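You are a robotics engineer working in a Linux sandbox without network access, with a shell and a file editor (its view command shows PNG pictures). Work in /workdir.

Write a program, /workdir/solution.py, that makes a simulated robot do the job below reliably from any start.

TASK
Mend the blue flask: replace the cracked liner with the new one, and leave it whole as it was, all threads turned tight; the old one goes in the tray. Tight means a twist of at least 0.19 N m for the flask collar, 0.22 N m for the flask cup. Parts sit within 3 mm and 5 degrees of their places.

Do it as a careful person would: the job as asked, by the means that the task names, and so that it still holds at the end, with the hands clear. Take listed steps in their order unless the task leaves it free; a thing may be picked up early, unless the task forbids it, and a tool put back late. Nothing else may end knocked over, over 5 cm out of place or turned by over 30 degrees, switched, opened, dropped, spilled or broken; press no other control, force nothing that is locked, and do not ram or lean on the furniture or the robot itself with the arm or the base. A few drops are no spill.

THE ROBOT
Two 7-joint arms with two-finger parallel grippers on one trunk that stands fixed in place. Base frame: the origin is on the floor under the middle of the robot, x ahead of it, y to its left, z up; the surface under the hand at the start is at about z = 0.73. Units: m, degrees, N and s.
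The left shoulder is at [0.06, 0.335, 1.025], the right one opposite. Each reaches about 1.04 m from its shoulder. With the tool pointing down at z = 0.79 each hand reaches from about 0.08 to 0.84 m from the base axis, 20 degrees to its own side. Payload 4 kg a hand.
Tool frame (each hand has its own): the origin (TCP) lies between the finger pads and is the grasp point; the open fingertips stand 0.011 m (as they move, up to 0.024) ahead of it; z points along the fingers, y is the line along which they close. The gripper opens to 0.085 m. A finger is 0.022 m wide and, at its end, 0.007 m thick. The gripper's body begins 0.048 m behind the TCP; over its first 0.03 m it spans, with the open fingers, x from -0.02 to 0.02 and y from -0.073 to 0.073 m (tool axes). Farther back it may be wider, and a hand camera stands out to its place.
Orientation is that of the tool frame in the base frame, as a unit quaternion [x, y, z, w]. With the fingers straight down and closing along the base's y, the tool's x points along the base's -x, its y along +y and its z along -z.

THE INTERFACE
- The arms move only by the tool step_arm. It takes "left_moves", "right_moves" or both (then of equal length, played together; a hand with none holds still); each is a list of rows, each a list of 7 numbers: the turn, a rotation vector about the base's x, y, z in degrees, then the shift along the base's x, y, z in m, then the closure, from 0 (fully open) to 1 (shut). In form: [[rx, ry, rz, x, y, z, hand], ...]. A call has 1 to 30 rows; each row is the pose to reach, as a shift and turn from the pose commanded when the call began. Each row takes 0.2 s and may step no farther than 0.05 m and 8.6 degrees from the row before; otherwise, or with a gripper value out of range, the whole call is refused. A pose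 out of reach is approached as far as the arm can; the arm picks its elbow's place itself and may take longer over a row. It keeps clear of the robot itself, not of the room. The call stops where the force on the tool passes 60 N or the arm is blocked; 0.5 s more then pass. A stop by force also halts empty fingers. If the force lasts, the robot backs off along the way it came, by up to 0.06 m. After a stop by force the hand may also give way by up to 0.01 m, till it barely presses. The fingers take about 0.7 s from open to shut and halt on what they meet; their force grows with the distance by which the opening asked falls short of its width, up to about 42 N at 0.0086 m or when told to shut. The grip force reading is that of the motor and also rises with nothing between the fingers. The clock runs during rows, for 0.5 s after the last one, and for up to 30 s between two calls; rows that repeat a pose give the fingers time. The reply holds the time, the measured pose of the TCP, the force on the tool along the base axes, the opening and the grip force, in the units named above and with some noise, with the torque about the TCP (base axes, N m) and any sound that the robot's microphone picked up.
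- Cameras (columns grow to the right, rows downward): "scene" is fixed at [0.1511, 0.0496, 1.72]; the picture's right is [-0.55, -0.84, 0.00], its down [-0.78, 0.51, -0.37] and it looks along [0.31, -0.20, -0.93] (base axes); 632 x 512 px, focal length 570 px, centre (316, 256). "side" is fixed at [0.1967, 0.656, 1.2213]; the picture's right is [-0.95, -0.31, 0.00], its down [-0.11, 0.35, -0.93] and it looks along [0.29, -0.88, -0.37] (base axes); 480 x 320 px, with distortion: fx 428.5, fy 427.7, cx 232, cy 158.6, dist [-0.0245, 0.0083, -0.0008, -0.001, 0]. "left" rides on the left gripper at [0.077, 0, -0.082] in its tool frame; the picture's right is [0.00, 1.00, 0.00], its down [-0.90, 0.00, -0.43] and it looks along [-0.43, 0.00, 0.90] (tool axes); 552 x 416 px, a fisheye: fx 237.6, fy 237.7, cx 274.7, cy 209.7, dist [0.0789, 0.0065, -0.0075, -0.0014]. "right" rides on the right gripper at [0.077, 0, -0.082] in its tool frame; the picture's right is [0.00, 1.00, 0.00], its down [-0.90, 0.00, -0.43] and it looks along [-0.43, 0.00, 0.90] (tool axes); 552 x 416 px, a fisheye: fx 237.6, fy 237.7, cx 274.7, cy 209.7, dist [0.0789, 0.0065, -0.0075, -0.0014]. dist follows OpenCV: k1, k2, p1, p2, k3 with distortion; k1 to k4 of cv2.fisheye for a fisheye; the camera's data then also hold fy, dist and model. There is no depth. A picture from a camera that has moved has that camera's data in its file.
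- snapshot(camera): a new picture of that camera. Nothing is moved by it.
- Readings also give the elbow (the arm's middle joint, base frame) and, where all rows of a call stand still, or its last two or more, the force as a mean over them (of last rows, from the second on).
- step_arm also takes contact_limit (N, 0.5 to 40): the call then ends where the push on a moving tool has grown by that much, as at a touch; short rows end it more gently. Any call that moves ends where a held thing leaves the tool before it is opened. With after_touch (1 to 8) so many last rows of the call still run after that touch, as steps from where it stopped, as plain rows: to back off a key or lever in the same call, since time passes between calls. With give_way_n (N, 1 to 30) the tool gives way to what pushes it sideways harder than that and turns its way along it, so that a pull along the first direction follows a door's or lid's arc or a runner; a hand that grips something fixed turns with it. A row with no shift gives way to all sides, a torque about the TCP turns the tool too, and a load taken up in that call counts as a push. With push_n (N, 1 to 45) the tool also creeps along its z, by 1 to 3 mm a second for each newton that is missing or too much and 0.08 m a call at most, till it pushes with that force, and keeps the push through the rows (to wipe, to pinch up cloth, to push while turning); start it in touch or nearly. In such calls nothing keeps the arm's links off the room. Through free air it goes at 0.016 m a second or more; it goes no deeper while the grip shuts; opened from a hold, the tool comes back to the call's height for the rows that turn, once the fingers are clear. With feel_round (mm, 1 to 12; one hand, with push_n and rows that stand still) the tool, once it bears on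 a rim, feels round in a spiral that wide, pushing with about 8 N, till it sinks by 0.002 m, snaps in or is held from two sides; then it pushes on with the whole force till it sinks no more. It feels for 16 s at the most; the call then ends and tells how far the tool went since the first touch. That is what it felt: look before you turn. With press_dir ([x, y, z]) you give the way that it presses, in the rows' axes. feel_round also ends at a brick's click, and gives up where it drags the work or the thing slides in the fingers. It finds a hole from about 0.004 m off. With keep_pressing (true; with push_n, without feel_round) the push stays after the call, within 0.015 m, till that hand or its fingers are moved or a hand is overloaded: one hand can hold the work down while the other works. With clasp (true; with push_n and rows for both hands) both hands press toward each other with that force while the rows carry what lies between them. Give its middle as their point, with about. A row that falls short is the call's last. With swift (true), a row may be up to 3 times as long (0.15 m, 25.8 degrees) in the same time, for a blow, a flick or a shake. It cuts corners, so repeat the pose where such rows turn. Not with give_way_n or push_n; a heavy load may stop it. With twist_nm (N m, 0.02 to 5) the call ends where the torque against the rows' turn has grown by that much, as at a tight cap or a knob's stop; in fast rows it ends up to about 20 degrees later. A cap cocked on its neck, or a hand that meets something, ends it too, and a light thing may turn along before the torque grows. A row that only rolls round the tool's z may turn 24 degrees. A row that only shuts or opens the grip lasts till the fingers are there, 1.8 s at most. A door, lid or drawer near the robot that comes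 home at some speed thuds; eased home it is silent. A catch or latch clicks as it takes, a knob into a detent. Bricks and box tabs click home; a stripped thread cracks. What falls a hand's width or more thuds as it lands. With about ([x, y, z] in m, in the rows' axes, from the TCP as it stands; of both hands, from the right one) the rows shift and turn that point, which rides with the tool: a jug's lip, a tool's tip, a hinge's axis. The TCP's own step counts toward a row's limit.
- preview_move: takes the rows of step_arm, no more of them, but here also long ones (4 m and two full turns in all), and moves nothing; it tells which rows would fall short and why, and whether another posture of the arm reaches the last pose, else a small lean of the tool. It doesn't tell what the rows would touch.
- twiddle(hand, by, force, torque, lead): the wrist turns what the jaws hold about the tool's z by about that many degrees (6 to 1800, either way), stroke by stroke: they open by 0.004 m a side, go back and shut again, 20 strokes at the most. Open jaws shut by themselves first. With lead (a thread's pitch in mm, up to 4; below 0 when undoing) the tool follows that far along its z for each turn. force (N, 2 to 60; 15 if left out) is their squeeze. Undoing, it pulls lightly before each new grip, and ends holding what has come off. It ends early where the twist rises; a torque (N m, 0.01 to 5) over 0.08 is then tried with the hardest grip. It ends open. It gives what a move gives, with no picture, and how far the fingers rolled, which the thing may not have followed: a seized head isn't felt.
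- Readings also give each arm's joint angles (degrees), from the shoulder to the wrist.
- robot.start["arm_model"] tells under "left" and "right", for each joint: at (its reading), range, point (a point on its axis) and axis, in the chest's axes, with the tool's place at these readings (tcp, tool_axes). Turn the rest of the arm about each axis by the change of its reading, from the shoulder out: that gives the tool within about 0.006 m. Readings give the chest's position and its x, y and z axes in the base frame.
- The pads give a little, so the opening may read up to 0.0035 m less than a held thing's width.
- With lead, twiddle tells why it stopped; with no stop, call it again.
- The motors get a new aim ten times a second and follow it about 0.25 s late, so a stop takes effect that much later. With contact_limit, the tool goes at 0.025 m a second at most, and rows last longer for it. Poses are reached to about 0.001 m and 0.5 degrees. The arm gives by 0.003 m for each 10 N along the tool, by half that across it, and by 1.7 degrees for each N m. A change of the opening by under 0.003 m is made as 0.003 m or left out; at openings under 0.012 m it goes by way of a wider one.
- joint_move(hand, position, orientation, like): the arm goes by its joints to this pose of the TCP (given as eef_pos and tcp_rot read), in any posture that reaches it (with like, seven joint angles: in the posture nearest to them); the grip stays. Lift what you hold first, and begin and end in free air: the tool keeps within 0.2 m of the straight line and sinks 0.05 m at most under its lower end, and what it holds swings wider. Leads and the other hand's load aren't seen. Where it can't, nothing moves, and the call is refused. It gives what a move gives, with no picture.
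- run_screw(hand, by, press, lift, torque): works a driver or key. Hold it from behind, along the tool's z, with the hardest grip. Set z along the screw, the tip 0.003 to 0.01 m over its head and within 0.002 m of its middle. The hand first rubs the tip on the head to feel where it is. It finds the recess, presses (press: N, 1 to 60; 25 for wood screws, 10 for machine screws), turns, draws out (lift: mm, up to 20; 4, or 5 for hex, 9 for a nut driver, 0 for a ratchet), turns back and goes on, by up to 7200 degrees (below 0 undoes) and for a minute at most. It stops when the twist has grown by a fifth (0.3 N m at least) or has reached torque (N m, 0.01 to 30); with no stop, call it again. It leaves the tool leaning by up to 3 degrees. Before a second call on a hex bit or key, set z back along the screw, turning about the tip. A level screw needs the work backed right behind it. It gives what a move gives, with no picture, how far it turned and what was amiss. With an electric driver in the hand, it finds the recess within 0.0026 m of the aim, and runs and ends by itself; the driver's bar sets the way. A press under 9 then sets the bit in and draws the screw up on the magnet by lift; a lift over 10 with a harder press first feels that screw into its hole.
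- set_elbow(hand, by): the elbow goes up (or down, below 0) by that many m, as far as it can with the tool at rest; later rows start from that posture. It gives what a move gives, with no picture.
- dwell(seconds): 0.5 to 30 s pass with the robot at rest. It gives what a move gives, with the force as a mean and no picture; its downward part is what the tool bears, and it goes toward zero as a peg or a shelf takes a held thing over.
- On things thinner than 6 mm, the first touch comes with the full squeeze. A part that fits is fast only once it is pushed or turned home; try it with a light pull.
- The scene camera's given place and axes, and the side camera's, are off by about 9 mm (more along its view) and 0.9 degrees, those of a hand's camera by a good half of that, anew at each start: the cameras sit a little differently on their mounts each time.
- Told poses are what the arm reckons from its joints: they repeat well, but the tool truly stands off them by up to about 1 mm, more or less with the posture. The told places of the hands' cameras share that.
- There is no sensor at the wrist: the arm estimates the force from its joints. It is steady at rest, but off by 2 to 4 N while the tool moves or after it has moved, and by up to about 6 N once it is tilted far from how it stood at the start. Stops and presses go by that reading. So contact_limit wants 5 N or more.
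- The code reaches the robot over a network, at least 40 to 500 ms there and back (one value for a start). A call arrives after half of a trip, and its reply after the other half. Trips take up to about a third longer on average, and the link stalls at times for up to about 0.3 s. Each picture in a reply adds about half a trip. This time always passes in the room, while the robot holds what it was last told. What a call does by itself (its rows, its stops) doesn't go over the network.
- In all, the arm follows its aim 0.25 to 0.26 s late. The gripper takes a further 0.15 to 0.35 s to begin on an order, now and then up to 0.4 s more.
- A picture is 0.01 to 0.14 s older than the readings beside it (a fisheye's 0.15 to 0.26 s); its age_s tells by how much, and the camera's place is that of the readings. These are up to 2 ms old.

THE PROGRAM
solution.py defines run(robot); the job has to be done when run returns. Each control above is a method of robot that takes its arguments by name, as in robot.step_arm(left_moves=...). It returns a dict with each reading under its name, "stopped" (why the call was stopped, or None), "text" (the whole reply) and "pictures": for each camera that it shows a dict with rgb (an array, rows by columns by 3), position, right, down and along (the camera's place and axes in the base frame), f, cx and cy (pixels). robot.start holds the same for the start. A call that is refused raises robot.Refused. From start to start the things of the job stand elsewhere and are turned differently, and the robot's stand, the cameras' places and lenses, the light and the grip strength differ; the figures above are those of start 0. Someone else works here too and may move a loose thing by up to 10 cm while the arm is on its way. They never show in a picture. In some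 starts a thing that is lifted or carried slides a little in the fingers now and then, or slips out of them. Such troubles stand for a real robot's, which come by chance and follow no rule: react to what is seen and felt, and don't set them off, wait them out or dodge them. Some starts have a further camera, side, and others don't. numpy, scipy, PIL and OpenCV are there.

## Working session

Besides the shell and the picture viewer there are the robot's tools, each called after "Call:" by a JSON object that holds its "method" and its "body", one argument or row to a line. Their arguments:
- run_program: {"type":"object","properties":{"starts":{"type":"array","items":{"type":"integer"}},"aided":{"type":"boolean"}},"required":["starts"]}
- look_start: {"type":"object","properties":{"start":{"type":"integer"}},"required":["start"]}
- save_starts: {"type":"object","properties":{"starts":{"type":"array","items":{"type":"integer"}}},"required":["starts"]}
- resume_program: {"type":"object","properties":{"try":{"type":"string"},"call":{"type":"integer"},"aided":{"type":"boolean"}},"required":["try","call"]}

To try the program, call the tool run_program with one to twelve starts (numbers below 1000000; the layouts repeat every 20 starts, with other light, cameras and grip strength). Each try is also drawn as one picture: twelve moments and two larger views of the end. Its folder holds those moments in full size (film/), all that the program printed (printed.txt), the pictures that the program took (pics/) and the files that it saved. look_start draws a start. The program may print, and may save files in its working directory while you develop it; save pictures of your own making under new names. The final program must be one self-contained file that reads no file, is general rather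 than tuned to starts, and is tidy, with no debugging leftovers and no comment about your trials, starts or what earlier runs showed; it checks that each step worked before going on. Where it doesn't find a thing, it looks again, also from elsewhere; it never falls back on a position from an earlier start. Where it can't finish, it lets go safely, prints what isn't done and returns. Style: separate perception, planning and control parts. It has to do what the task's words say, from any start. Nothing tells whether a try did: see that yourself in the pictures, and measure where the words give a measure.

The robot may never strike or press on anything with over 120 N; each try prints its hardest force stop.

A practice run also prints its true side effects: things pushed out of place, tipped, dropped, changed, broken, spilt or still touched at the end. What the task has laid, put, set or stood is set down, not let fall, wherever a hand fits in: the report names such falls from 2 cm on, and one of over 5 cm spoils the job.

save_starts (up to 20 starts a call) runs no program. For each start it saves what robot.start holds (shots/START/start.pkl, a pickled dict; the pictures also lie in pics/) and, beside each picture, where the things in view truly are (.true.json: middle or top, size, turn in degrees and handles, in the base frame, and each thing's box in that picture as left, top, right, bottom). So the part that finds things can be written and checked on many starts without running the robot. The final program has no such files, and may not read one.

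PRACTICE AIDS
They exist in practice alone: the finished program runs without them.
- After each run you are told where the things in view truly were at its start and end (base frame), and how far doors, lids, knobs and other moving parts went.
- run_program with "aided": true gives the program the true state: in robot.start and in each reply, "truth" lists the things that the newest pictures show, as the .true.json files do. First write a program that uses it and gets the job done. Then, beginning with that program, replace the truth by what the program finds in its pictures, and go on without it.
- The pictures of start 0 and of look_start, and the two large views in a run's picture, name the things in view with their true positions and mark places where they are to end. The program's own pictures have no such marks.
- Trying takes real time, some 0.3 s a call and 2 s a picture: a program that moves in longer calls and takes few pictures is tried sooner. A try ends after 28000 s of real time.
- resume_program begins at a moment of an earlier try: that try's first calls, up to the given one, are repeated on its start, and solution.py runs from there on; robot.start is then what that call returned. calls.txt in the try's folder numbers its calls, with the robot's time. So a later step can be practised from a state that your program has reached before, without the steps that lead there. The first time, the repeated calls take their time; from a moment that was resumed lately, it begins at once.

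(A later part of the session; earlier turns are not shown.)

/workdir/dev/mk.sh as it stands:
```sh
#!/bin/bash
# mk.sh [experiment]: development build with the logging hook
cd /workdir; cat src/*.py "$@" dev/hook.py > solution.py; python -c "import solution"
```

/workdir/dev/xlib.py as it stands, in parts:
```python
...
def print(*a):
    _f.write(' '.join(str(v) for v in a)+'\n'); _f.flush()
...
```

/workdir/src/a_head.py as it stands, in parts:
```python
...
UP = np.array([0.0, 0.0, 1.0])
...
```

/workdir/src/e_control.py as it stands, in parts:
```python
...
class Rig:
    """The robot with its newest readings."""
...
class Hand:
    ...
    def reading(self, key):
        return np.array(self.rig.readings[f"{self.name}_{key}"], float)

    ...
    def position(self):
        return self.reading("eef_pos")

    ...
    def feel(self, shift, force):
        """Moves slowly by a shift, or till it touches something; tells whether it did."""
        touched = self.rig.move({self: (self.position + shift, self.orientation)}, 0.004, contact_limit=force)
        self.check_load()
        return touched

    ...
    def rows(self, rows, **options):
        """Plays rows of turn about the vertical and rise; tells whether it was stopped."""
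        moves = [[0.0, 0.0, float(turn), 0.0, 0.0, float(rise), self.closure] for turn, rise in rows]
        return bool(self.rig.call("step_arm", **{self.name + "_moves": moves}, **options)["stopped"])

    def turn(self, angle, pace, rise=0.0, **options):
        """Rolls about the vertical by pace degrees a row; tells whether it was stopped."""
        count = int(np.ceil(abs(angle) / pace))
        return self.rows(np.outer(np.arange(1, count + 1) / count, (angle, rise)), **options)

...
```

```bash
cd /workdir; cat dev/show.py; cat dev/hook.py; python dev/show.py 028_start242 66 84 c | cut -c1-300; ls runs | tail -30
```

```text
import sys,json,glob,re,numpy as np
np.set_printoptions(precision=4,suppress=True,linewidth=200)
# show.py run [from_call] [to_call] [flags: c calls, t truth]
d=glob.glob('/workdir/runs/*'+sys.argv[1]+'*')[-1] if not sys.argv[1].startswith('/') else sys.argv[1]
a=int(sys.argv[2]) if len(sys.argv)>2 else 0; b=int(sys.argv[3]) if len(sys.argv)>3 else 10**6; fl=sys.argv[4] if len(sys.argv)>4 else ''
last={}; t=0
for l in open(d+'/calls.jsonl'):
    c=json.loads(l)
    if c['call']!='say': t=c['reply'].get('time_s',t)
    ch=[]
    if c['call']!='say':
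        for x in c['reply'].get('truth') or []:
            if 'centre' in x and re.search('flask|liner|tray',x['name']):
                v=(*x['centre'],x.get('tilt',0),x.get('yaw',0)); o=last.get(x['name'])
                if o is None or np.abs(np.array(v[:3])-o[:3]).max()>0.0015 or abs(v[3]-o[3])>1 or ('y' in fl and abs(v[4]-o[4])>2):
                    ch.append(f"{x['name'].replace('flask ','')} {v[:3]} t{v[3]} y{v[4]:.0f}"); last[x['name']]=v
    if not a<=c['n']<=b: continue
    if c['call']=='say': print(c['n'],f'{t:.0f}s',c['text'].replace('np.float64','').replace('np.float32','')[:230]); continue
    r=c['reply']
    if ch and 't' in fl: print(c['n'],'   T',*ch,sep=' | ')
    if 'c' in fl and c['call'] not in('snapshot','start'):
        h='left' if 'left_moves' in c['args'] and 'right_moves' not in c['args'] or c['args'].get('hand')=='left' else 'right'
        print(c['n'],f'{t:.0f}s','/'.join(c['stack'][-4:-1]),h[0],r[h+'_eef_pos'],'F',r[h+'_wrist_force'],'gap',r[h+'_finger_gap'],(r['stopped'] or '')[:70],r.get('sound') or r.get('sounds') or '')
    elif r.get('stopped') and 's' in fl: print(c['n'],'STOP',r['stopped'][:100])


# ---- development only: logs every call and reply
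import json as _json
class _Spy:
    def __init__(s, r):
        s._r = r; s.start = r.start; s.Refused = r.Refused; s._f = open('calls.jsonl', 'w'); s._n = 0
        s._log('start', {}, r.start)
    def _plain(s, v):
        if isinstance(v, dict): return {k: s._plain(x) for k, x in v.items() if k not in ('rgb', 'box')}
        if isinstance(v, (list, tuple)): return [s._plain(x) for x in v]
        if isinstance(v, np.ndarray): return v.tolist()
        if isinstance(v, np.generic): return v.item()
        return v
    def _log(s, name, k, r):
        import sys
        stack = []; f = sys._getframe(2)
        while f and f.f_code.co_name != 'run': stack.append(f.f_code.co_name); f = f.f_back
        s._f.write(_json.dumps({'n': s._n, 'call': name, 'stack': stack[::-1], 'args': s._plain(k), 'reply': s._plain(r)}) + '\n'); s._f.flush()
    def say(s, *a):
        s._f.write(_json.dumps({'n': s._n, 'call': 'say', 'text': ' '.join(str(v) for v in a)}) + '\n'); s._f.flush()
    def __getattr__(s, name):
        f = getattr(s._r, name)
        def call(**k):
            s._n += 1
            try: r = f(**k)
            except s._r.Refused as e:
                s.say('REFUSED', name, e); raise
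            s._log(name, k, r); return r
        return call
_run = run
def run(robot):
    global say
    np.set_printoptions(precision=4, suppress=True, linewidth=200)
    spy = _Spy(robot); say = spy.say
    _run(spy)
66 105s grip/set_gap/rows r [0.4795, 0.0581, 0.903] F [0.8, 0.0, 1.5] gap 0.064  
67 111s unscrew/turn/rows r [0.4796, 0.0582, 0.9054] F [0.8, -0.1, 0.3] gap 0.064  
68 112s regrip/set_gap/rows r [0.4796, 0.0582, 0.9055] F [1.8, 0.9, -0.5] gap 0.0851  
69 116s regrip/turn/rows r [0.4794, 0.058, 0.9051] F [1.9, -0.6, -0.2] gap 0.0851  
70 117s regrip/go/move r [0.4799, 0.0578, 0.9042] F [3.3, -0.3, -1.0] gap 0.0851  
71 119s grip/set_gap/rows r [0.4797, 0.0576, 0.9045] F [1.6, -1.5, -0.3] gap 0.0653  
72 125s unscrew/turn/rows r [0.4793, 0.0577, 0.907] F [-0.7, 1.1, -0.7] gap 0.0653  
73 126s regrip/set_gap/rows r [0.48, 0.0579, 0.9068] F [1.5, 0.7, -1.3] gap 0.0851  
74 130s regrip/turn/rows r [0.4797, 0.0581, 0.9071] F [1.6, 1.0, -1.5] gap 0.0851  
75 131s regrip/go/move r [0.4799, 0.0578, 0.9073] F [1.8, 0.6, -0.7] gap 0.0851  
76 133s grip/set_gap/rows r [0.4797, 0.0577, 0.9079] F [-0.2, 0.2, 3.5] gap 0.0653  
77 139s unscrew/turn/rows r [0.4795, 0.058, 0.9092] F [1.6, 1.0, 0.6] gap 0.0653  
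78 139s note cup 0
79 141s pull_free/feel/move r [0.48, 0.0574, 0.9183] F [2.7, 0.7, -8.4] gap 0.0653  
79 141s pull cup 0.0071 [ 2.7  0.7 -8.4]
80 142s pull_free/feel/move r [0.4771, 0.0586, 0.927] F [-2.0, 2.0, -14.3] gap 0.0653  
80 142s pull cup 0.0126 [ -2.    2.  -14.3]
81 144s bring/go/move r [0.4799, 0.0578, 1.0068] F [1.9, -0.3, -0.6] gap 0.0634  
81 144s TROUBLE the right hand fell short of a pose
82 145s bring/go/move r [0.4801, 0.0577, 1.0002] F [2.0, -1.3, -0.5] gap 0.0634  
83 146s set_down/carry/raise_elbow r [0.4799, 0.058, 1.0] F [0.4, 0.4, -0.8] gap 0.0634  
84 151s bring/go/move r [0.3801, -0.0402, 1.0002] F [2.2, 1.2, 0.6] gap 0.0634  
023_start207
023_start210
024_start203
025_start203
026_start220
026_start221
026_start222
026_start223
026_start224
026_start225
026_start226
026_start227
026_start228
026_start229
026_start230
026_start231
027_start232
027_start233
027_start234
027_start235
027_start236
027_start237
027_start238
027_start239
028_start232
028_start236
028_start242
028_start245
028_start247
028_start249
```

```bash
cd /workdir; cat > dev/t30.py <<'EOF'
import sys,json,glob,re,numpy as np
from scipy.spatial.transform import Rotation as R
np.set_printoptions(precision=4,suppress=True,linewidth=220)
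# all cup pulls: hand position vs truth
for d in sorted(glob.glob('runs/'+sys.argv[1]+'*')):
    try: L=[json.loads(l) for l in open(d+'/calls.jsonl')]
    except Exception: continue
    calls=[c for c in L if c['call']!='say']
    for i,c in enumerate(L):
        if c['call']=='say' and c['text'].startswith('pull '+sys.argv[2]):
            cc=[x for x in calls if x['n']==c['n']][0]; r=cc['reply']
            print(d[5:],c['n'],c['text'][:60],'| L',np.array(r['left_wrist_force']),r['left_eef_pos'][2],'| tq',r['right_ft_torque'],(r['stopped'] or '')[:30])
EOF
python dev/t30.py 026 cup; python dev/t30.py 028 cup;  python dev/t30.py 027 cup
```

```text
026_start220 53 pull cup 0.0126 [-1.1 -0.1 -1.2] | L [ 5.8  1.5 -0.8] 0.8156 | tq [-0.03, -0.23, -0.08] 
026_start221 53 pull cup 0.0123 [ 1.8 -1.2 -0.7] | L [-2.5  0.   1. ] 0.8173 | tq [0.16, 0.27, -0.1] 
026_start222 79 pull cup 0.0128 [-1.2 -0.5  1.6] | L [-2.2 -3.1 -4.2] 0.8161 | tq [0.04, 0.22, 0.01] 
026_start223 53 pull cup 0.0127 [-0.6 -1.9 -1.2] | L [-1.3  0.8 -0.4] 0.8149 | tq [0.28, -0.08, -0.05] 
026_start224 80 pull cup 0.0126 [ 1.  -0.7 -1.1] | L [ 1.9 -0.3  1.8] 0.8146 | tq [0.12, 0.03, -0.25] 
026_start225 62 pull cup 0.0123 [ 1.5 -0.3 -0.6] | L [0.3 4.4 8.3] 0.8177 | tq [-0.09, 0.12, -0.11] 
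026_start226 73 pull cup 0.0121 [-0.9  1.1 -0.9] | L [-1.5 -2.1  1.2] 0.8155 | tq [-0.19, 0.06, 0.05] 
026_start227 70 pull cup 0.0129 [ 0.4 -2.2  1.8] | L [ 3.2 -1.5 -1.6] 0.8159 | tq [0.33, 0.01, -0.07] 
026_start228 70 pull cup 0.0127 [-0.8  0.8  0.3] | L [-1.6 -3.4  0. ] 0.8146 | tq [-0.14, -0.29, -0.11] 
026_start229 53 pull cup 0.0126 [ 0.4  0.9 -0.4] | L [ 2.7 -1.8 -1.4] 0.8155 | tq [-0.19, 0.15, -0.01] 
026_start230 70 pull cup 0.0126 [-1.4 -0.8 -0.5] | L [ 2.5  0.2 -0.9] 0.8154 | tq [0.05, -0.3, -0.2] 
026_start231 79 pull cup 0.0127 [ 1.1  2.4 -1.2] | L [-1.   0.1  2.1] 0.8146 | tq [-0.19, 0.13, -0.09] 
028_start232 53 pull cup 0.0133 [ 0.1  1.2 -3.8] | L [-0.3 -1.1 -1.4] 0.8148 | tq [-0.06, 0.18, -0.01] 
028_start236 70 pull cup 0.0121 [ 0.3 -1.5  0.3] | L [-3.1 -4.7 -1.7] 0.8155 | tq [0.42, 0.08, -0.01] 
028_start242 79 pull cup 0.0071 [ 2.7  0.7 -8.4] | L [ 0.5 -3.3  3.7] 0.8175 | tq [-0.27, 0.25, 0.12] 
028_start242 80 pull cup 0.0126 [ -2.    2.  -14.3] | L [ 2.9 -4.7  9.3] 0.8207 | tq [0.02, 0.11, 0.05] 
028_start245 62 pull cup 0.0121 [-1.2  0.6 -1.7] | L [-0.1  1.6  1.7] 0.8149 | tq [-0.24, -0.13, -0.16] 
028_start247 70 pull cup 0.0122 [ 0.   1.5 -1.6] | L [-2.4  1.7  2.7] 0.8158 | tq [-0.29, 0.02, -0.13] 
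028_start249 53 pull cup 0.0127 [ 2.  -0.1 -1.1] | L [-3.2  3.  -0.3] 0.8163 | tq [-0.07, 0.27, -0.06] 
027_start232 53 pull cup 0.0123 [ 1.   1.  -2.3] | L [-1.3  0.6 -0.7] 0.8153 | tq [-0.14, 0.05, -0.01] 
027_start233 79 pull cup 0.0124 [-0.4  0.1 -1.1] | L [ 2.9 -1.4 -1.9] 0.8156 | tq [0.03, -0.07, 0.06] 
027_start234 102 pull cup 0.0119 [ 0.3 -0.4 -0.5] | L [-0.1  0.5 -0.2] 0.8154 | tq [0.0, -0.16, -0.02] 
027_start236 70 pull cup 0.0127 [ 0.2 -1.7 -1. ] | L [-2.6 -3.1 -2. ] 0.816 | tq [0.38, -0.05, -0.09] 
027_start237 79 pull cup 0.0124 [ 0.5  2.  -1.1] | L [-2.4  1.1  1.4] 0.8152 | tq [-0.23, -0.03, 0.08] 
027_start238 62 pull cup 0.0132 [-1.  -0.4 -1.7] | L [ 1.7 -1.7  0.4] 0.816 | tq [-0.08, -0.13, 0.08] 
027_start239 92 pull cup 0.0113 [ 0.  -0.4 -1.1] | L [1.  0.9 3.2] 0.8153 | tq [0.08, -0.09, -0.06] 
```

```bash
cd /workdir; python dev/show.py 028_start242 55 92 cty | cut -c1-330; echo; python dev/show.py 026_start230 64 84 ct | cut -c1-300
```

```text
55 86s note casing 0
56 90s fly/go/move r [0.4792, 0.0592, 1.0001] F [1.1, -0.7, 0.3] gap 0.0851  
57 91s fly/go/move r [0.4784, 0.0585, 0.9909] F [2.1, 0.3, 0.1] gap 0.0851  
59 95s fly/go/move r [0.4796, 0.059, 0.9898] F [2.5, -0.4, 0.4] gap 0.0851  
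60 97s fly/go/move r [0.4802, 0.0593, 0.9909] F [1.1, -0.4, -0.6] gap 0.0851  
62 97s slide casing 0.0 0.0 1.0
62 97s flask ['cracked liner', 'collar', 'stopper', 'cup'] [0.4806 0.0576] [0.4787 0.0584] 0.49 0.44
62 97s tray 0.94 1.18 Tray(xy=array([ 0.418, -0.192]), yaw=np.int64(0))
63 97s height cup [-0.0015  0.0007  0.0001] 0.6
64 99s close_on/go/move r [0.4791, 0.0584, 0.9659] F [0.4, 1.1, 0.4] gap 0.0851  
65 103s close_on/feel/move r [0.4797, 0.058, 0.9026] F [1.0, -0.8, 1.2] gap 0.0851  
66 105s grip/set_gap/rows r [0.4795, 0.0581, 0.903] F [0.8, 0.0, 1.5] gap 0.064  
67 |    T | cup (0.48, 0.059, 0.898) t0 y93
67 111s unscrew/turn/rows r [0.4796, 0.0582, 0.9054] F [0.8, -0.1, 0.3] gap 0.064  
68 112s regrip/set_gap/rows r [0.4796, 0.0582, 0.9055] F [1.8, 0.9, -0.5] gap 0.0851  
69 116s regrip/turn/rows r [0.4794, 0.058, 0.9051] F [1.9, -0.6, -0.2] gap 0.0851  
70 117s regrip/go/move r [0.4799, 0.0578, 0.9042] F [3.3, -0.3, -1.0] gap 0.0851  
71 119s grip/set_gap/rows r [0.4797, 0.0576, 0.9045] F [1.6, -1.5, -0.3] gap 0.0653  
72 |    T | cup (0.48, 0.058, 0.901) t0 y-57
72 125s unscrew/turn/rows r [0.4793, 0.0577, 0.907] F [-0.7, 1.1, -0.7] gap 0.0653  
73 126s regrip/set_gap/rows r [0.48, 0.0579, 0.9068] F [1.5, 0.7, -1.3] gap 0.0851  
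74 130s regrip/turn/rows r [0.4797, 0.0581, 0.9071] F [1.6, 1.0, -1.5] gap 0.0851  
75 131s regrip/go/move r [0.4799, 0.0578, 0.9073] F [1.8, 0.6, -0.7] gap 0.0851  
76 133s grip/set_gap/rows r [0.4797, 0.0577, 0.9079] F [-0.2, 0.2, 3.5] gap 0.0653  
77 |    T | cup (0.48, 0.058, 0.902) t0 y153
77 139s unscrew/turn/rows r [0.4795, 0.058, 0.9092] F [1.6, 1.0, 0.6] gap 0.0653  
78 139s note cup 0
79 |    T | casing (0.479, 0.058, 0.807) t0 y-117 | cup (0.481, 0.058, 0.911) t0 y153
79 141s pull_free/feel/move r [0.48, 0.0574, 0.9183] F [2.7, 0.7, -8.4] gap 0.0653  
79 141s pull cup 0.0071 [ 2.7  0.7 -8.4]
80 |    T | casing (0.481, 0.057, 0.81) t1 y-117 | cup (0.477, 0.059, 0.92) t10 y153
80 142s pull_free/feel/move r [0.4771, 0.0586, 0.927] F [-2.0, 2.0, -14.3] gap 0.0653  
80 142s pull cup 0.0126 [ -2.    2.  -14.3]
81 |    T | casing (0.479, 0.058, 0.811) t2 y-113 | cup (0.478, 0.06, 0.985) t9 y157
81 144s bring/go/move r [0.4799, 0.0578, 1.0068] F [1.9, -0.3, -0.6] gap 0.0634  
81 144s TROUBLE the right hand fell short of a pose
82 |    T | cup (0.478, 0.06, 0.978) t9 y157
82 145s bring/go/move r [0.4801, 0.0577, 1.0002] F [2.0, -1.3, -0.5] gap 0.0634  
83 146s set_down/carry/raise_elbow r [0.4799, 0.058, 1.0] F [0.4, 0.4, -0.8] gap 0.0634  
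84 |    T | cup (0.383, -0.039, 0.978) t9 y22
84 151s bring/go/move r [0.3801, -0.0402, 1.0002] F [2.2, 1.2, 0.6] gap 0.0634  
85 |    T | stopper (0.481, 0.054, 0.919) t2 y-109 | collar (0.48, 0.056, 0.893) t2 y-113
85 151s tray 0.91 1.13 Tray(xy=array([ 0.418, -0.192]), yaw=np.int64(0))
85 151s slide cup -1.0 4.5 -0.24
86 152s bring/go/move r [0.3805, -0.04, 0.9988] F [3.0, 0.3, 0.6] gap 0.0634  
87 154s set_down/carry/raise_elbow r [0.3807, -0.04, 0.999] F [1.1, 1.4, -0.9] gap 0.0634  
88 |    T | cup (0.38, -0.04, 0.977) t13 y7
88 155s bring/go/move r [0.3795, -0.0403, 0.9992] F [0.5, -0.1, -1.1] gap 0.0634  
89 |    T | cracked liner (0.48, 0.057, 0.831) t2 y-112
89 155s tray 1.0 1.25 Tray(xy=array([ 0.418, -0.192]), yaw=np.int64(0))
89 155s slide cup 0.5 -0.5 1.0
90 |    T | cup (0.381, -0.04, 0.794) t14 y7
90 159s bring/go/move r [0.3808, -0.0399, 0.816] F [1.1, -0.2, -0.1] gap 0.0634  
91 |    T | cup (0.382, -0.04, 0.776) t12 y7
91 161s lower/feel/move r [0.3811, -0.0402, 0.7983] F [1.4, -0.8, -0.7] gap 0.0634 stopped in row 6 (right hand): the force on the tool changed by as muc 
92 162s lower/feel/move r [0.3811, -0.0401, 0.7982] F [0.8, -1.3, -0.1] gap 0.0634 stopped in row 2 (right hand): the force on the tool changed by as muc 
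92 162s down cup [ 0.0007 -0.0003  0.022 ]
92 162s TROUBLE something is in the way of the cup

64 130s regrip/set_gap/rows r [0.3833, 0.0635, 0.9071] F [-0.5, -0.2, 0.6] gap 0.0851  
65 134s regrip/turn/rows r [0.3834, 0.064, 0.907] F [0.2, -1.0, -1.1] gap 0.0851  
66 135s regrip/go/move r [0.3829, 0.0635, 0.907] F [0.2, -0.8, -1.4] gap 0.0851  
67 137s grip/set_gap/rows r [0.3835, 0.0637, 0.9075] F [-0.6, -1.0, 1.8] gap 0.0651  
68 144s unscrew/turn/rows r [0.3831, 0.0643, 0.9089] F [-1.2, -0.1, 0.4] gap 0.0651  
69 144s note cup 0
70 |    T | cup (0.385, 0.063, 0.915) t0 y-162
70 146s pull_free/feel/move r [0.384, 0.0636, 0.9215] F [-1.4, -0.8, -0.5] gap 0.0651  
70 146s pull cup 0.0126 [-1.4 -0.8 -0.5]
71 |    T | casing (0.384, 0.065, 0.807) t4 y-71 | cup (0.382, 0.064, 0.992) t17 y-161
71 147s bring/go/move r [0.3827, 0.0638, 1.0002] F [-1.1, -0.5, -1.3] gap 0.0651  
72 149s set_down/carry/raise_elbow r [0.3828, 0.0638, 0.9998] F [-0.7, -0.6, -1.5] gap 0.0651  
73 |    T | cup (0.322, -0.06, 0.991) t17 y72
73 153s bring/go/move r [0.3211, -0.0597, 0.999] F [-0.3, 0.3, -1.4] gap 0.0649  
74 |    T | stopper (0.386, 0.058, 0.914) t4 y-75 | collar (0.385, 0.059, 0.889) t4 y-71
74 153s tray 1.0 1.25 Tray(xy=array([ 0.468, -0.138]), yaw=np.int64(63))
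74 153s slide cup 3.5 -14.0 0.18
75 |    T | cup (0.323, -0.06, 0.994) t17 y72
75 155s bring/go/move r [0.321, -0.0598, 1.0023] F [0.2, -0.1, -1.5] gap 0.0649  
76 156s set_down/carry/raise_elbow r [0.3212, -0.0599, 1.0022] F [-0.3, -0.2, -1.7] gap 0.0649  
77 |    T | cup (0.322, -0.058, 0.995) t3 y85
77 158s bring/go/move r [0.3196, -0.0595, 1.0032] F [-0.9, -0.1, 0.3] gap 0.0649  
78 158s tray 0.99 1.24 Tray(xy=array([ 0.468, -0.138]), yaw=np.int64(63))
78 158s slide cup -0.5 0.0 0.96
79 |    T | cup (0.322, -0.059, 0.812) t4 y86
79 162s bring/go/move r [0.3196, -0.0606, 0.8201] F [-0.1, -0.3, 1.0] gap 0.0649  
80 |    T | cup (0.323, -0.058, 0.771) t0 y85
80 165s lower/feel/move r [0.3203, -0.0594, 0.7787] F [0.3, 0.3, -0.4] gap 0.0649 stopped in row 13 (right hand): the force on the tool changed by as mu 
80 165s down cup [ 0.0006  0.0008 -0.0015]
81 167s let_go/set_gap/rows r [0.3205, -0.0599, 0.7791] F [-0.4, 0.0, 0.2] gap 0.0849  
82 169s let_go/go/move r [0.3203, -0.0608, 1.0002] F [-1.3, -0.8, -0.7] gap 0.0849  
83 173s fly/go/move r [0.383, 0.0652, 1.0002] F [-1.4, -0.7, -0.1] gap 0.0849  
84 174s fly/go/move r [0.3836, 0.0638, 0.9901] F [-1.2, -0.2, 1.2] gap 0.0849  
```

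```bash
cd /workdir; cat > dev/x_snag.py <<'EOF'

def run(robot):
    rig = Rig(robot); r, l = rig.right, rig.left
    r.closure = l.closure = 1.0
    def show(tag):
        t = {x['name']: (x.get('centre'), x.get('tilt')) for x in rig.readings.get('truth') or [] if x['name'] in ('flask cup', 'flask casing')}
        print(tag, r.position.round(4), 'R', r.reading('wrist_force'), r.reading('ft_torque'), 'L', l.reading('wrist_force'), l.position[2], r.gap, t)
    show('start')
    MODE = 0
    for k in range(4):
        if MODE == 0:
            r.feel(0.012 * UP, 15.0)
        else:
            r.rows(np.outer(np.arange(1, 7) / 6, (-45 * (k > 0), 0.004 if k == 0 else 0.012)), contact_limit=15.0)
        show(k)
EOF
dev/mk.sh dev/x_snag.py; python - <<'EOF'
import json
for l in open('/workdir/runs/028_start242/calls.jsonl'):
    c=json.loads(l)
    if c['n']==79 and c['call']!='say':
        print(c['args']); print(c['reply']['text'][:1500])
        for x in c['reply']['truth']:
            if 'flask' in x['name']: print(x)
EOF
```

```text
{'right_moves': [[1.5530114311220914e-18, 2.4074220656257976e-35, -1.1255631971828219e-16, 0.0, 0.0, 0.0030000000000000027, 1.0], [3.1060228622441828e-18, 9.62968826250319e-35, -2.2511263943656437e-16, 0.0, 0.0, 0.006000000000000005, 1.0], [4.659034293366274e-18, 2.166679859063218e-34, -3.376689591548466e-16, 0.0, 0.0, 0.009000000000000008, 1.0], [6.2120457244883656e-18, 3.851875305001276e-34, -4.502252788731287e-16, 0.0, 0.0, 0.01200000000000001, 1.0]], 'contact_limit': 15.0}
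time_s: 140.7
left_eef_pos: [0.479, 0.0585, 0.8175]
left_tcp_rot: [0.575, -0.441, 0.548, 0.418]
left_wrist_force: [0.5, -3.3, 3.7]
left_ft_torque: [-0.34, -0.09, 0.24]
left_finger_gap: 0.0647
left_gripper_force: 32.6
left_joint angles: [-9.0, 74.4, -5.2, 117.8, 80.9, -84.0, 12.8]
left_elbow: [0.4592, 0.398, 1.1389]
right_eef_pos: [0.48, 0.0574, 0.9183]
right_tcp_rot: [0.273, 0.962, 0.001, 0.002]
right_wrist_force: [2.7, 0.7, -8.4]
right_ft_torque: [-0.27, 0.25, 0.12]
right_finger_gap: 0.0653
right_gripper_force: 33.3
right_joint angles: [61.8, 44.6, 38.4, 71.0, -27.0, 72.9, 124.2]
right_elbow: [0.2071, -0.0701, 1.3209]
right joints allow a turn about the tool's z of: [320.0, -100.0]
chest position: [-0.0002, -0.0002, 1.0246]
chest axes: [[1.0, 0.0, 0.0], [0.0, 1.0, 0.0], [0.0, 0.0, 1.0]]
{'name': 'flask casing', 'centre': [0.479, 0.058, 0.807], 'size': [0.065, 0.065, 0.15], 'yaw': -117.0, 'tilt': 0, 'foot_top_z': [0.732, 0.882]}
{'name': 'flask cup', 'centre': [0.481, 0.058, 0.911], 'size': [0.065, 0.065, 0.08], 'yaw': 153.0, 'tilt': 0, 'foot_top_z': [0.871, 0.951]}
```

Call:
{"method": "resume_program", "body": {
  "try": "028_start242",
  "call": 78,
  "aided": true
}}

```text
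start 242: the program ran to its end; ended at 146 s after 4 calls; force stops 0; side effects: vac casing is still touched; vac cup is still touched; picture: runs/029_start242/film.png
truly, at the start (base frame, m): flask casing middle [0.514, 0.096, 0.805], turned -117.0 degrees; new liner middle [0.464, 0.196, 0.817], turned -163.0 degrees; flask cup middle [0.514, 0.096, 0.896], turned -117.0 degrees; tray top [0.415, -0.19, 0.734], turned -90.0 degrees; tray middle [0.415, -0.19, 0.745], turned -90.0 degrees; lemon box middle [0.465, 0.405, 0.739], turned -4.0 degrees; leaflet middle [0.75, 0.125, 0.863], turned -96.0 degrees; lime box middle [0.485, 0.485, 0.739], turned 3.0 degrees
truly, at the end (base frame, m): flask casing middle [0.479, 0.058, 0.806], turned -116.0 degrees; new liner middle [0.342, 0.121, 0.817], turned 179.0 degrees; flask collar middle [0.481, 0.056, 0.888], turned -116.0 degrees; flask cup middle [0.479, 0.058, 0.947], turned 153.0 degrees; tray top [0.415, -0.19, 0.734], turned -90.0 degrees; tray middle [0.415, -0.19, 0.745], turned -90.0 degrees; leaflet middle [0.75, 0.125, 0.863], turned -96.0 degrees; lemon box middle [0.465, 0.405, 0.739], turned -4.0 degrees; lime box middle [0.485, 0.485, 0.739], turned 3.0 degrees
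truly, parts that move: teal mailer right inner wall turns from 90 (shut) to 0 (open) degrees: -0 at the start, -0 to -0 on the way, -0 at the end; teal mailer right wall top turns from 90 (shut) to 0 (open) degrees: -0 at the start, -0 to -0 on the way, -0 at the end; teal mailer right back ear turns from 90 (shut) to 0 (open) degrees: 0 at the start, 0 to 0 on the way, 0 at the end; teal mailer right outer wall turns from 90 (shut) to 0 (open) degrees: -0 at the start, -0 to -0 on the way, -0 at the end; teal mailer right lid wing turns from 90 (shut) to 0 (open) degrees: 0 at the start, 0 to 0 on the way, 0 at the end; teal mailer right front ear turns from 90 (shut) to 0 (open) degrees: -0 at the start, -0 to -0 on the way, -0 at the end
start [0.4794 0.058  0.9091] R [1.7 1.  0.4] [-0.29  0.45  0.08] L [ 1.9 -3.   0.1] 0.8155 0.0653 {'flask casing': ([0.479, 0.058, 0.805], 0), 'flask cup': ([0.48, 0.058, 0.902], 0)}
0 [0.4801 0.0574 0.9184] R [ 2.7  0.7 -8.4] [-0.27  0.25  0.12] L [ 0.5 -3.3  3.7] 0.8174 0.0653 {'flask casing': ([0.479, 0.058, 0.807], 0), 'flask cup': ([0.481, 0.058, 0.911], 0)}
1 [0.4774 0.0591 0.9271] R [ -3.3   1.3 -15.1] [0.12 0.02 0.02] L [ 3.3 -3.9 10.2] 0.8209 0.0653 {'flask casing': ([0.481, 0.057, 0.81], 1), 'flask cup': ([0.477, 0.06, 0.92], 10)}
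2 [0.4765 0.058  0.9338] R [ -2.6   1.9 -21.4] [ 0.23 -0.02 -0.03] L [ 2.5 -2.8 17.9] 0.8253 0.0653 {'flask casing': ([0.481, 0.056, 0.815], 1), 'flask cup': ([0.476, 0.059, 0.926], 12)}
3 [0.4799 0.0568 0.9563] R [1.5 0.8 0.7] [-0.23  0.15  0.13] L [-0.2 -1.8 -2.7] 0.815 0.0653 {'flask casing': ([0.479, 0.058, 0.806], 2), 'flask cup': ([0.479, 0.057, 0.947], 12)}
```

```bash
cd /workdir; sed -i 's/MODE = 0/MODE = 1/' dev/x_snag.py; dev/mk.sh dev/x_snag.py
```

```text
(no output)
```

Call:
{"method": "resume_program", "body": {
  "try": "028_start242",
  "call": 78,
  "aided": true
}}

```text
start 242: the program ran to its end; ended at 146 s after 4 calls; force stops 0; side effects: vac casing is still touched; vac cup is still touched; picture: runs/030_start242/film.png
truly, at the start (base frame, m): flask casing middle [0.514, 0.096, 0.805], turned -117.0 degrees; new liner middle [0.464, 0.196, 0.817], turned -163.0 degrees; flask cup middle [0.514, 0.096, 0.896], turned -117.0 degrees; tray top [0.415, -0.19, 0.734], turned -90.0 degrees; tray middle [0.415, -0.19, 0.745], turned -90.0 degrees; lemon box middle [0.465, 0.405, 0.739], turned -4.0 degrees; leaflet middle [0.75, 0.125, 0.863], turned -96.0 degrees; lime box middle [0.485, 0.485, 0.739], turned 3.0 degrees
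truly, at the end (base frame, m): flask casing middle [0.479, 0.058, 0.805], turned -117.0 degrees; new liner middle [0.342, 0.121, 0.817], turned 179.0 degrees; flask collar middle [0.479, 0.058, 0.887], turned -117.0 degrees; flask cup middle [0.48, 0.058, 0.942], turned 18.0 degrees; tray top [0.415, -0.19, 0.734], turned -90.0 degrees; tray middle [0.415, -0.19, 0.745], turned -90.0 degrees; leaflet middle [0.75, 0.125, 0.863], turned -96.0 degrees; lemon box middle [0.465, 0.405, 0.739], turned -4.0 degrees; lime box middle [0.485, 0.485, 0.739], turned 3.0 degrees
start [0.4795 0.058  0.9093] R [1.7 1.  0.4] [-0.29  0.45  0.08] L [ 1.9 -3.   0.1] 0.8156 0.0653 {'flask casing': ([0.479, 0.058, 0.805], 0), 'flask cup': ([0.48, 0.058, 0.902], 0)}
0 [0.4803 0.0579 0.9139] R [ 1.2 -0.6 -0.5] [-0.03  0.07  0.16] L [ 1.5 -2.8  0. ] 0.8156 0.0653 {'flask casing': ([0.479, 0.058, 0.805], 0), 'flask cup': ([0.481, 0.058, 0.907], 0)}
1 [0.4803 0.0583 0.9252] R [ 1.5  0.  -0.9] [ 0.04  0.13 -0.03] L [ 0.3 -2.2 -0.1] 0.8156 0.0653 {'flask casing': ([0.479, 0.058, 0.805], 0), 'flask cup': ([0.481, 0.058, 0.918], 0)}
2 [0.48  0.058 0.937] R [2.5 0.5 0.2] [-0.05  0.39  0.12] L [-0.5 -2.4 -0.4] 0.8156 0.0653 {'flask casing': ([0.479, 0.058, 0.805], 0), 'flask cup': ([0.48, 0.058, 0.93], 0)}
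3 [0.4798 0.0578 0.9493] R [ 1.4 -0.6 -1.5] [0.07 0.16 0.19] L [-0.6 -2.6 -0.3] 0.8156 0.0653 {'flask casing': ([0.479, 0.058, 0.805], 0), 'flask cup': ([0.479, 0.058, 0.942], 0)}
```

```bash
cd /workdir; cat > dev/x_snag.py <<'EOF'

def run(robot):
    rig = Rig(robot); r, l = rig.right, rig.left
    r.closure = l.closure = 1.0
    def show(tag):
        t = {x['name'][6:]: (x.get('centre'), x.get('tilt'), x.get('yaw')) for x in rig.readings.get('truth') or [] if x['name'] in ('flask cup', 'flask casing')}
        print(tag, r.position.round(4), 'R', r.reading('wrist_force'), 'L', l.reading('wrist_force'), l.position[2], r.gap, t)
    show('start')
    p0, o0 = r.position, r.orientation
    for k in range(8):
        r.feel(0.003 * UP, 15.0); show(('up', k))
        if r.reading('wrist_force')[2] < -5: break
    for k in range(6):
        r.turn(-3, 3); show(('turn', k))
EOF
dev/mk.sh dev/x_snag.py
```

```text
(no output)
```

Call:
{"method": "resume_program", "body": {
  "try": "028_start242",
  "call": 78,
  "aided": true
}}

```text
start 242: the program ran to its end; ended at 149 s after 10 calls; force stops 0; side effects: vac casing is still touched; vac cup is still touched; picture: runs/031_start242/film.png
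truly, at the start (base frame, m): flask casing middle [0.514, 0.096, 0.805], turned -117.0 degrees; new liner middle [0.464, 0.196, 0.817], turned -163.0 degrees; flask cup middle [0.514, 0.096, 0.896], turned -117.0 degrees; tray top [0.415, -0.19, 0.734], turned -90.0 degrees; tray middle [0.415, -0.19, 0.745], turned -90.0 degrees; lemon box middle [0.465, 0.405, 0.739], turned -4.0 degrees; leaflet middle [0.75, 0.125, 0.863], turned -96.0 degrees; lime box middle [0.485, 0.485, 0.739], turned 3.0 degrees
truly, at the end (base frame, m): flask casing middle [0.479, 0.058, 0.805], turned -117.0 degrees; new liner middle [0.342, 0.121, 0.817], turned 179.0 degrees; flask cup middle [0.481, 0.058, 0.914], turned 135.0 degrees; tray top [0.415, -0.19, 0.734], turned -90.0 degrees; tray middle [0.415, -0.19, 0.745], turned -90.0 degrees; leaflet middle [0.75, 0.125, 0.863], turned -96.0 degrees; lemon box middle [0.465, 0.405, 0.739], turned -4.0 degrees; lime box middle [0.485, 0.485, 0.739], turned 3.0 degrees
start [0.4795 0.058  0.9093] R [1.7 1.  0.4] L [ 1.9 -3.   0.1] 0.8156 0.0653 {'casing': ([0.479, 0.058, 0.805], 0, -117.0), 'cup': ([0.48, 0.058, 0.902], 0, 153.0)}
('up', 0) [0.4802 0.0579 0.9121] R [ 1.5 -0.3 -1.1] L [ 2.1 -2.8  0.5] 0.8156 0.0653 {'casing': ([0.48, 0.058, 0.805], 0, -117.0), 'cup': ([0.481, 0.058, 0.905], 0, 153.0)}
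('up', 1) [0.4802 0.0581 0.9152] R [ 1.9 -0.2 -1.7] L [ 1.7 -2.6  0.5] 0.8156 0.0653 {'casing': ([0.479, 0.058, 0.805], 0, -117.0), 'cup': ([0.481, 0.058, 0.908], 0, 153.0)}
('up', 2) [0.4803 0.0583 0.9181] R [ 1.   0.2 -2.7] L [ 1.4 -2.5  1. ] 0.8156 0.0653 {'casing': ([0.479, 0.058, 0.805], 0, -117.0), 'cup': ([0.481, 0.058, 0.911], 0, 153.0)}
('up', 3) [0.4801 0.0577 0.9191] R [ 1.2 -0.2 -6.9] L [ 1.1 -2.6  2. ] 0.8162 0.0653 {'casing': ([0.479, 0.058, 0.806], 0, -117.0), 'cup': ([0.481, 0.058, 0.912], 0, 153.0)}
('turn', 0) [0.48   0.0574 0.921 ] R [ 1.5  0.3 -0.4] L [ 1.9 -2.1  0.9] 0.8154 0.0653 {'casing': ([0.479, 0.058, 0.805], 0, -117.0), 'cup': ([0.481, 0.058, 0.914], 0, 150.0)}
('turn', 1) [0.4799 0.0575 0.9215] R [ 1.   0.  -1.6] L [ 1.8 -2.2  0.7] 0.8154 0.0653 {'casing': ([0.479, 0.058, 0.805], 0, -117.0), 'cup': ([0.48, 0.058, 0.914], 0, 147.0)}
('turn', 2) [0.4797 0.0576 0.9216] R [ 0.5  0.7 -1.3] L [ 1.6 -2.2  0.8] 0.8154 0.0653 {'casing': ([0.479, 0.058, 0.805], 0, -117.0), 'cup': ([0.48, 0.058, 0.914], 0, 144.0)}
('turn', 3) [0.4797 0.0577 0.9214] R [ 1.4 -0.1 -1. ] L [ 1.6 -2.2  0.8] 0.8154 0.0653 {'casing': ([0.479, 0.058, 0.805], 0, -117.0), 'cup': ([0.48, 0.058, 0.914], 0, 141.0)}
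('turn', 4) [0.48   0.058  0.9213] R [ 0.9 -1.   0.1] L [ 1.5 -2.1  0.7] 0.8154 0.0653 {'casing': ([0.479, 0.058, 0.805], 0, -117.0), 'cup': ([0.48, 0.058, 0.914], 0, 138.0)}
('turn', 5) [0.4802 0.0577 0.9212] R [ 1.3  0.3 -0.5] L [ 1.5 -2.   0.7] 0.8154 0.0653 {'casing': ([0.479, 0.058, 0.805], 0, -117.0), 'cup': ([0.481, 0.058, 0.914], 0, 135.0)}
```

```bash
cd /workdir; cat > dev/t31.py <<'EOF'
import sys,json,glob,re,numpy as np,collections
N=collections.Counter(); 
for d in sorted(glob.glob('runs/0*')):
    if d[5:8]<sys.argv[1]: continue
    try: L=[json.loads(l) for l in open(d+'/calls.jsonl')]
    except Exception: continue
    calls=[c for c in L if c['call']!='say']
    prev=None
    for i,c in enumerate(calls[1:],1):
        st=c.get('stack',[]); p=calls[i-1]
        if 'take_off' in st and 'carry' in st and 'carry' not in p['stack'] and 'set_down' not in p['stack']:
            r=c['reply']; g=r['right_finger_gap']
            name='cup' if g>.061 else 'collar' if g>.05 else 'stopper' if g>.0355 else 'liner'
            N[name]+=1
            T={x['name']:x for x in r.get('truth') or []}
            T0={x['name']:x for x in p['reply'].get('truth') or []}
            tl={k:v.get('tilt',0) for k,v in T.items() if re.search('flask|cracked',k) and v.get('tilt',0)>=2 and T0.get(k,{}).get('tilt',0)<2}
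            f=p['reply']['right_wrist_force'][2]
            if tl or f<-6: print(d[5:],c['n'],name,tl,f)
print(N)
EOF
python dev/t31.py 005
```

```text
019_start139 66 cup {'flask casing': 8, 'flask cup': 7} -0.9
026_start222 80 cup {'flask cup': 2} 1.6
026_start230 71 cup {'flask casing': 4, 'flask cup': 17} -0.5
028_start242 81 cup {'flask casing': 2} -14.3
Counter({'collar': 93, 'cup': 77, 'stopper': 75, 'liner': 74})
```

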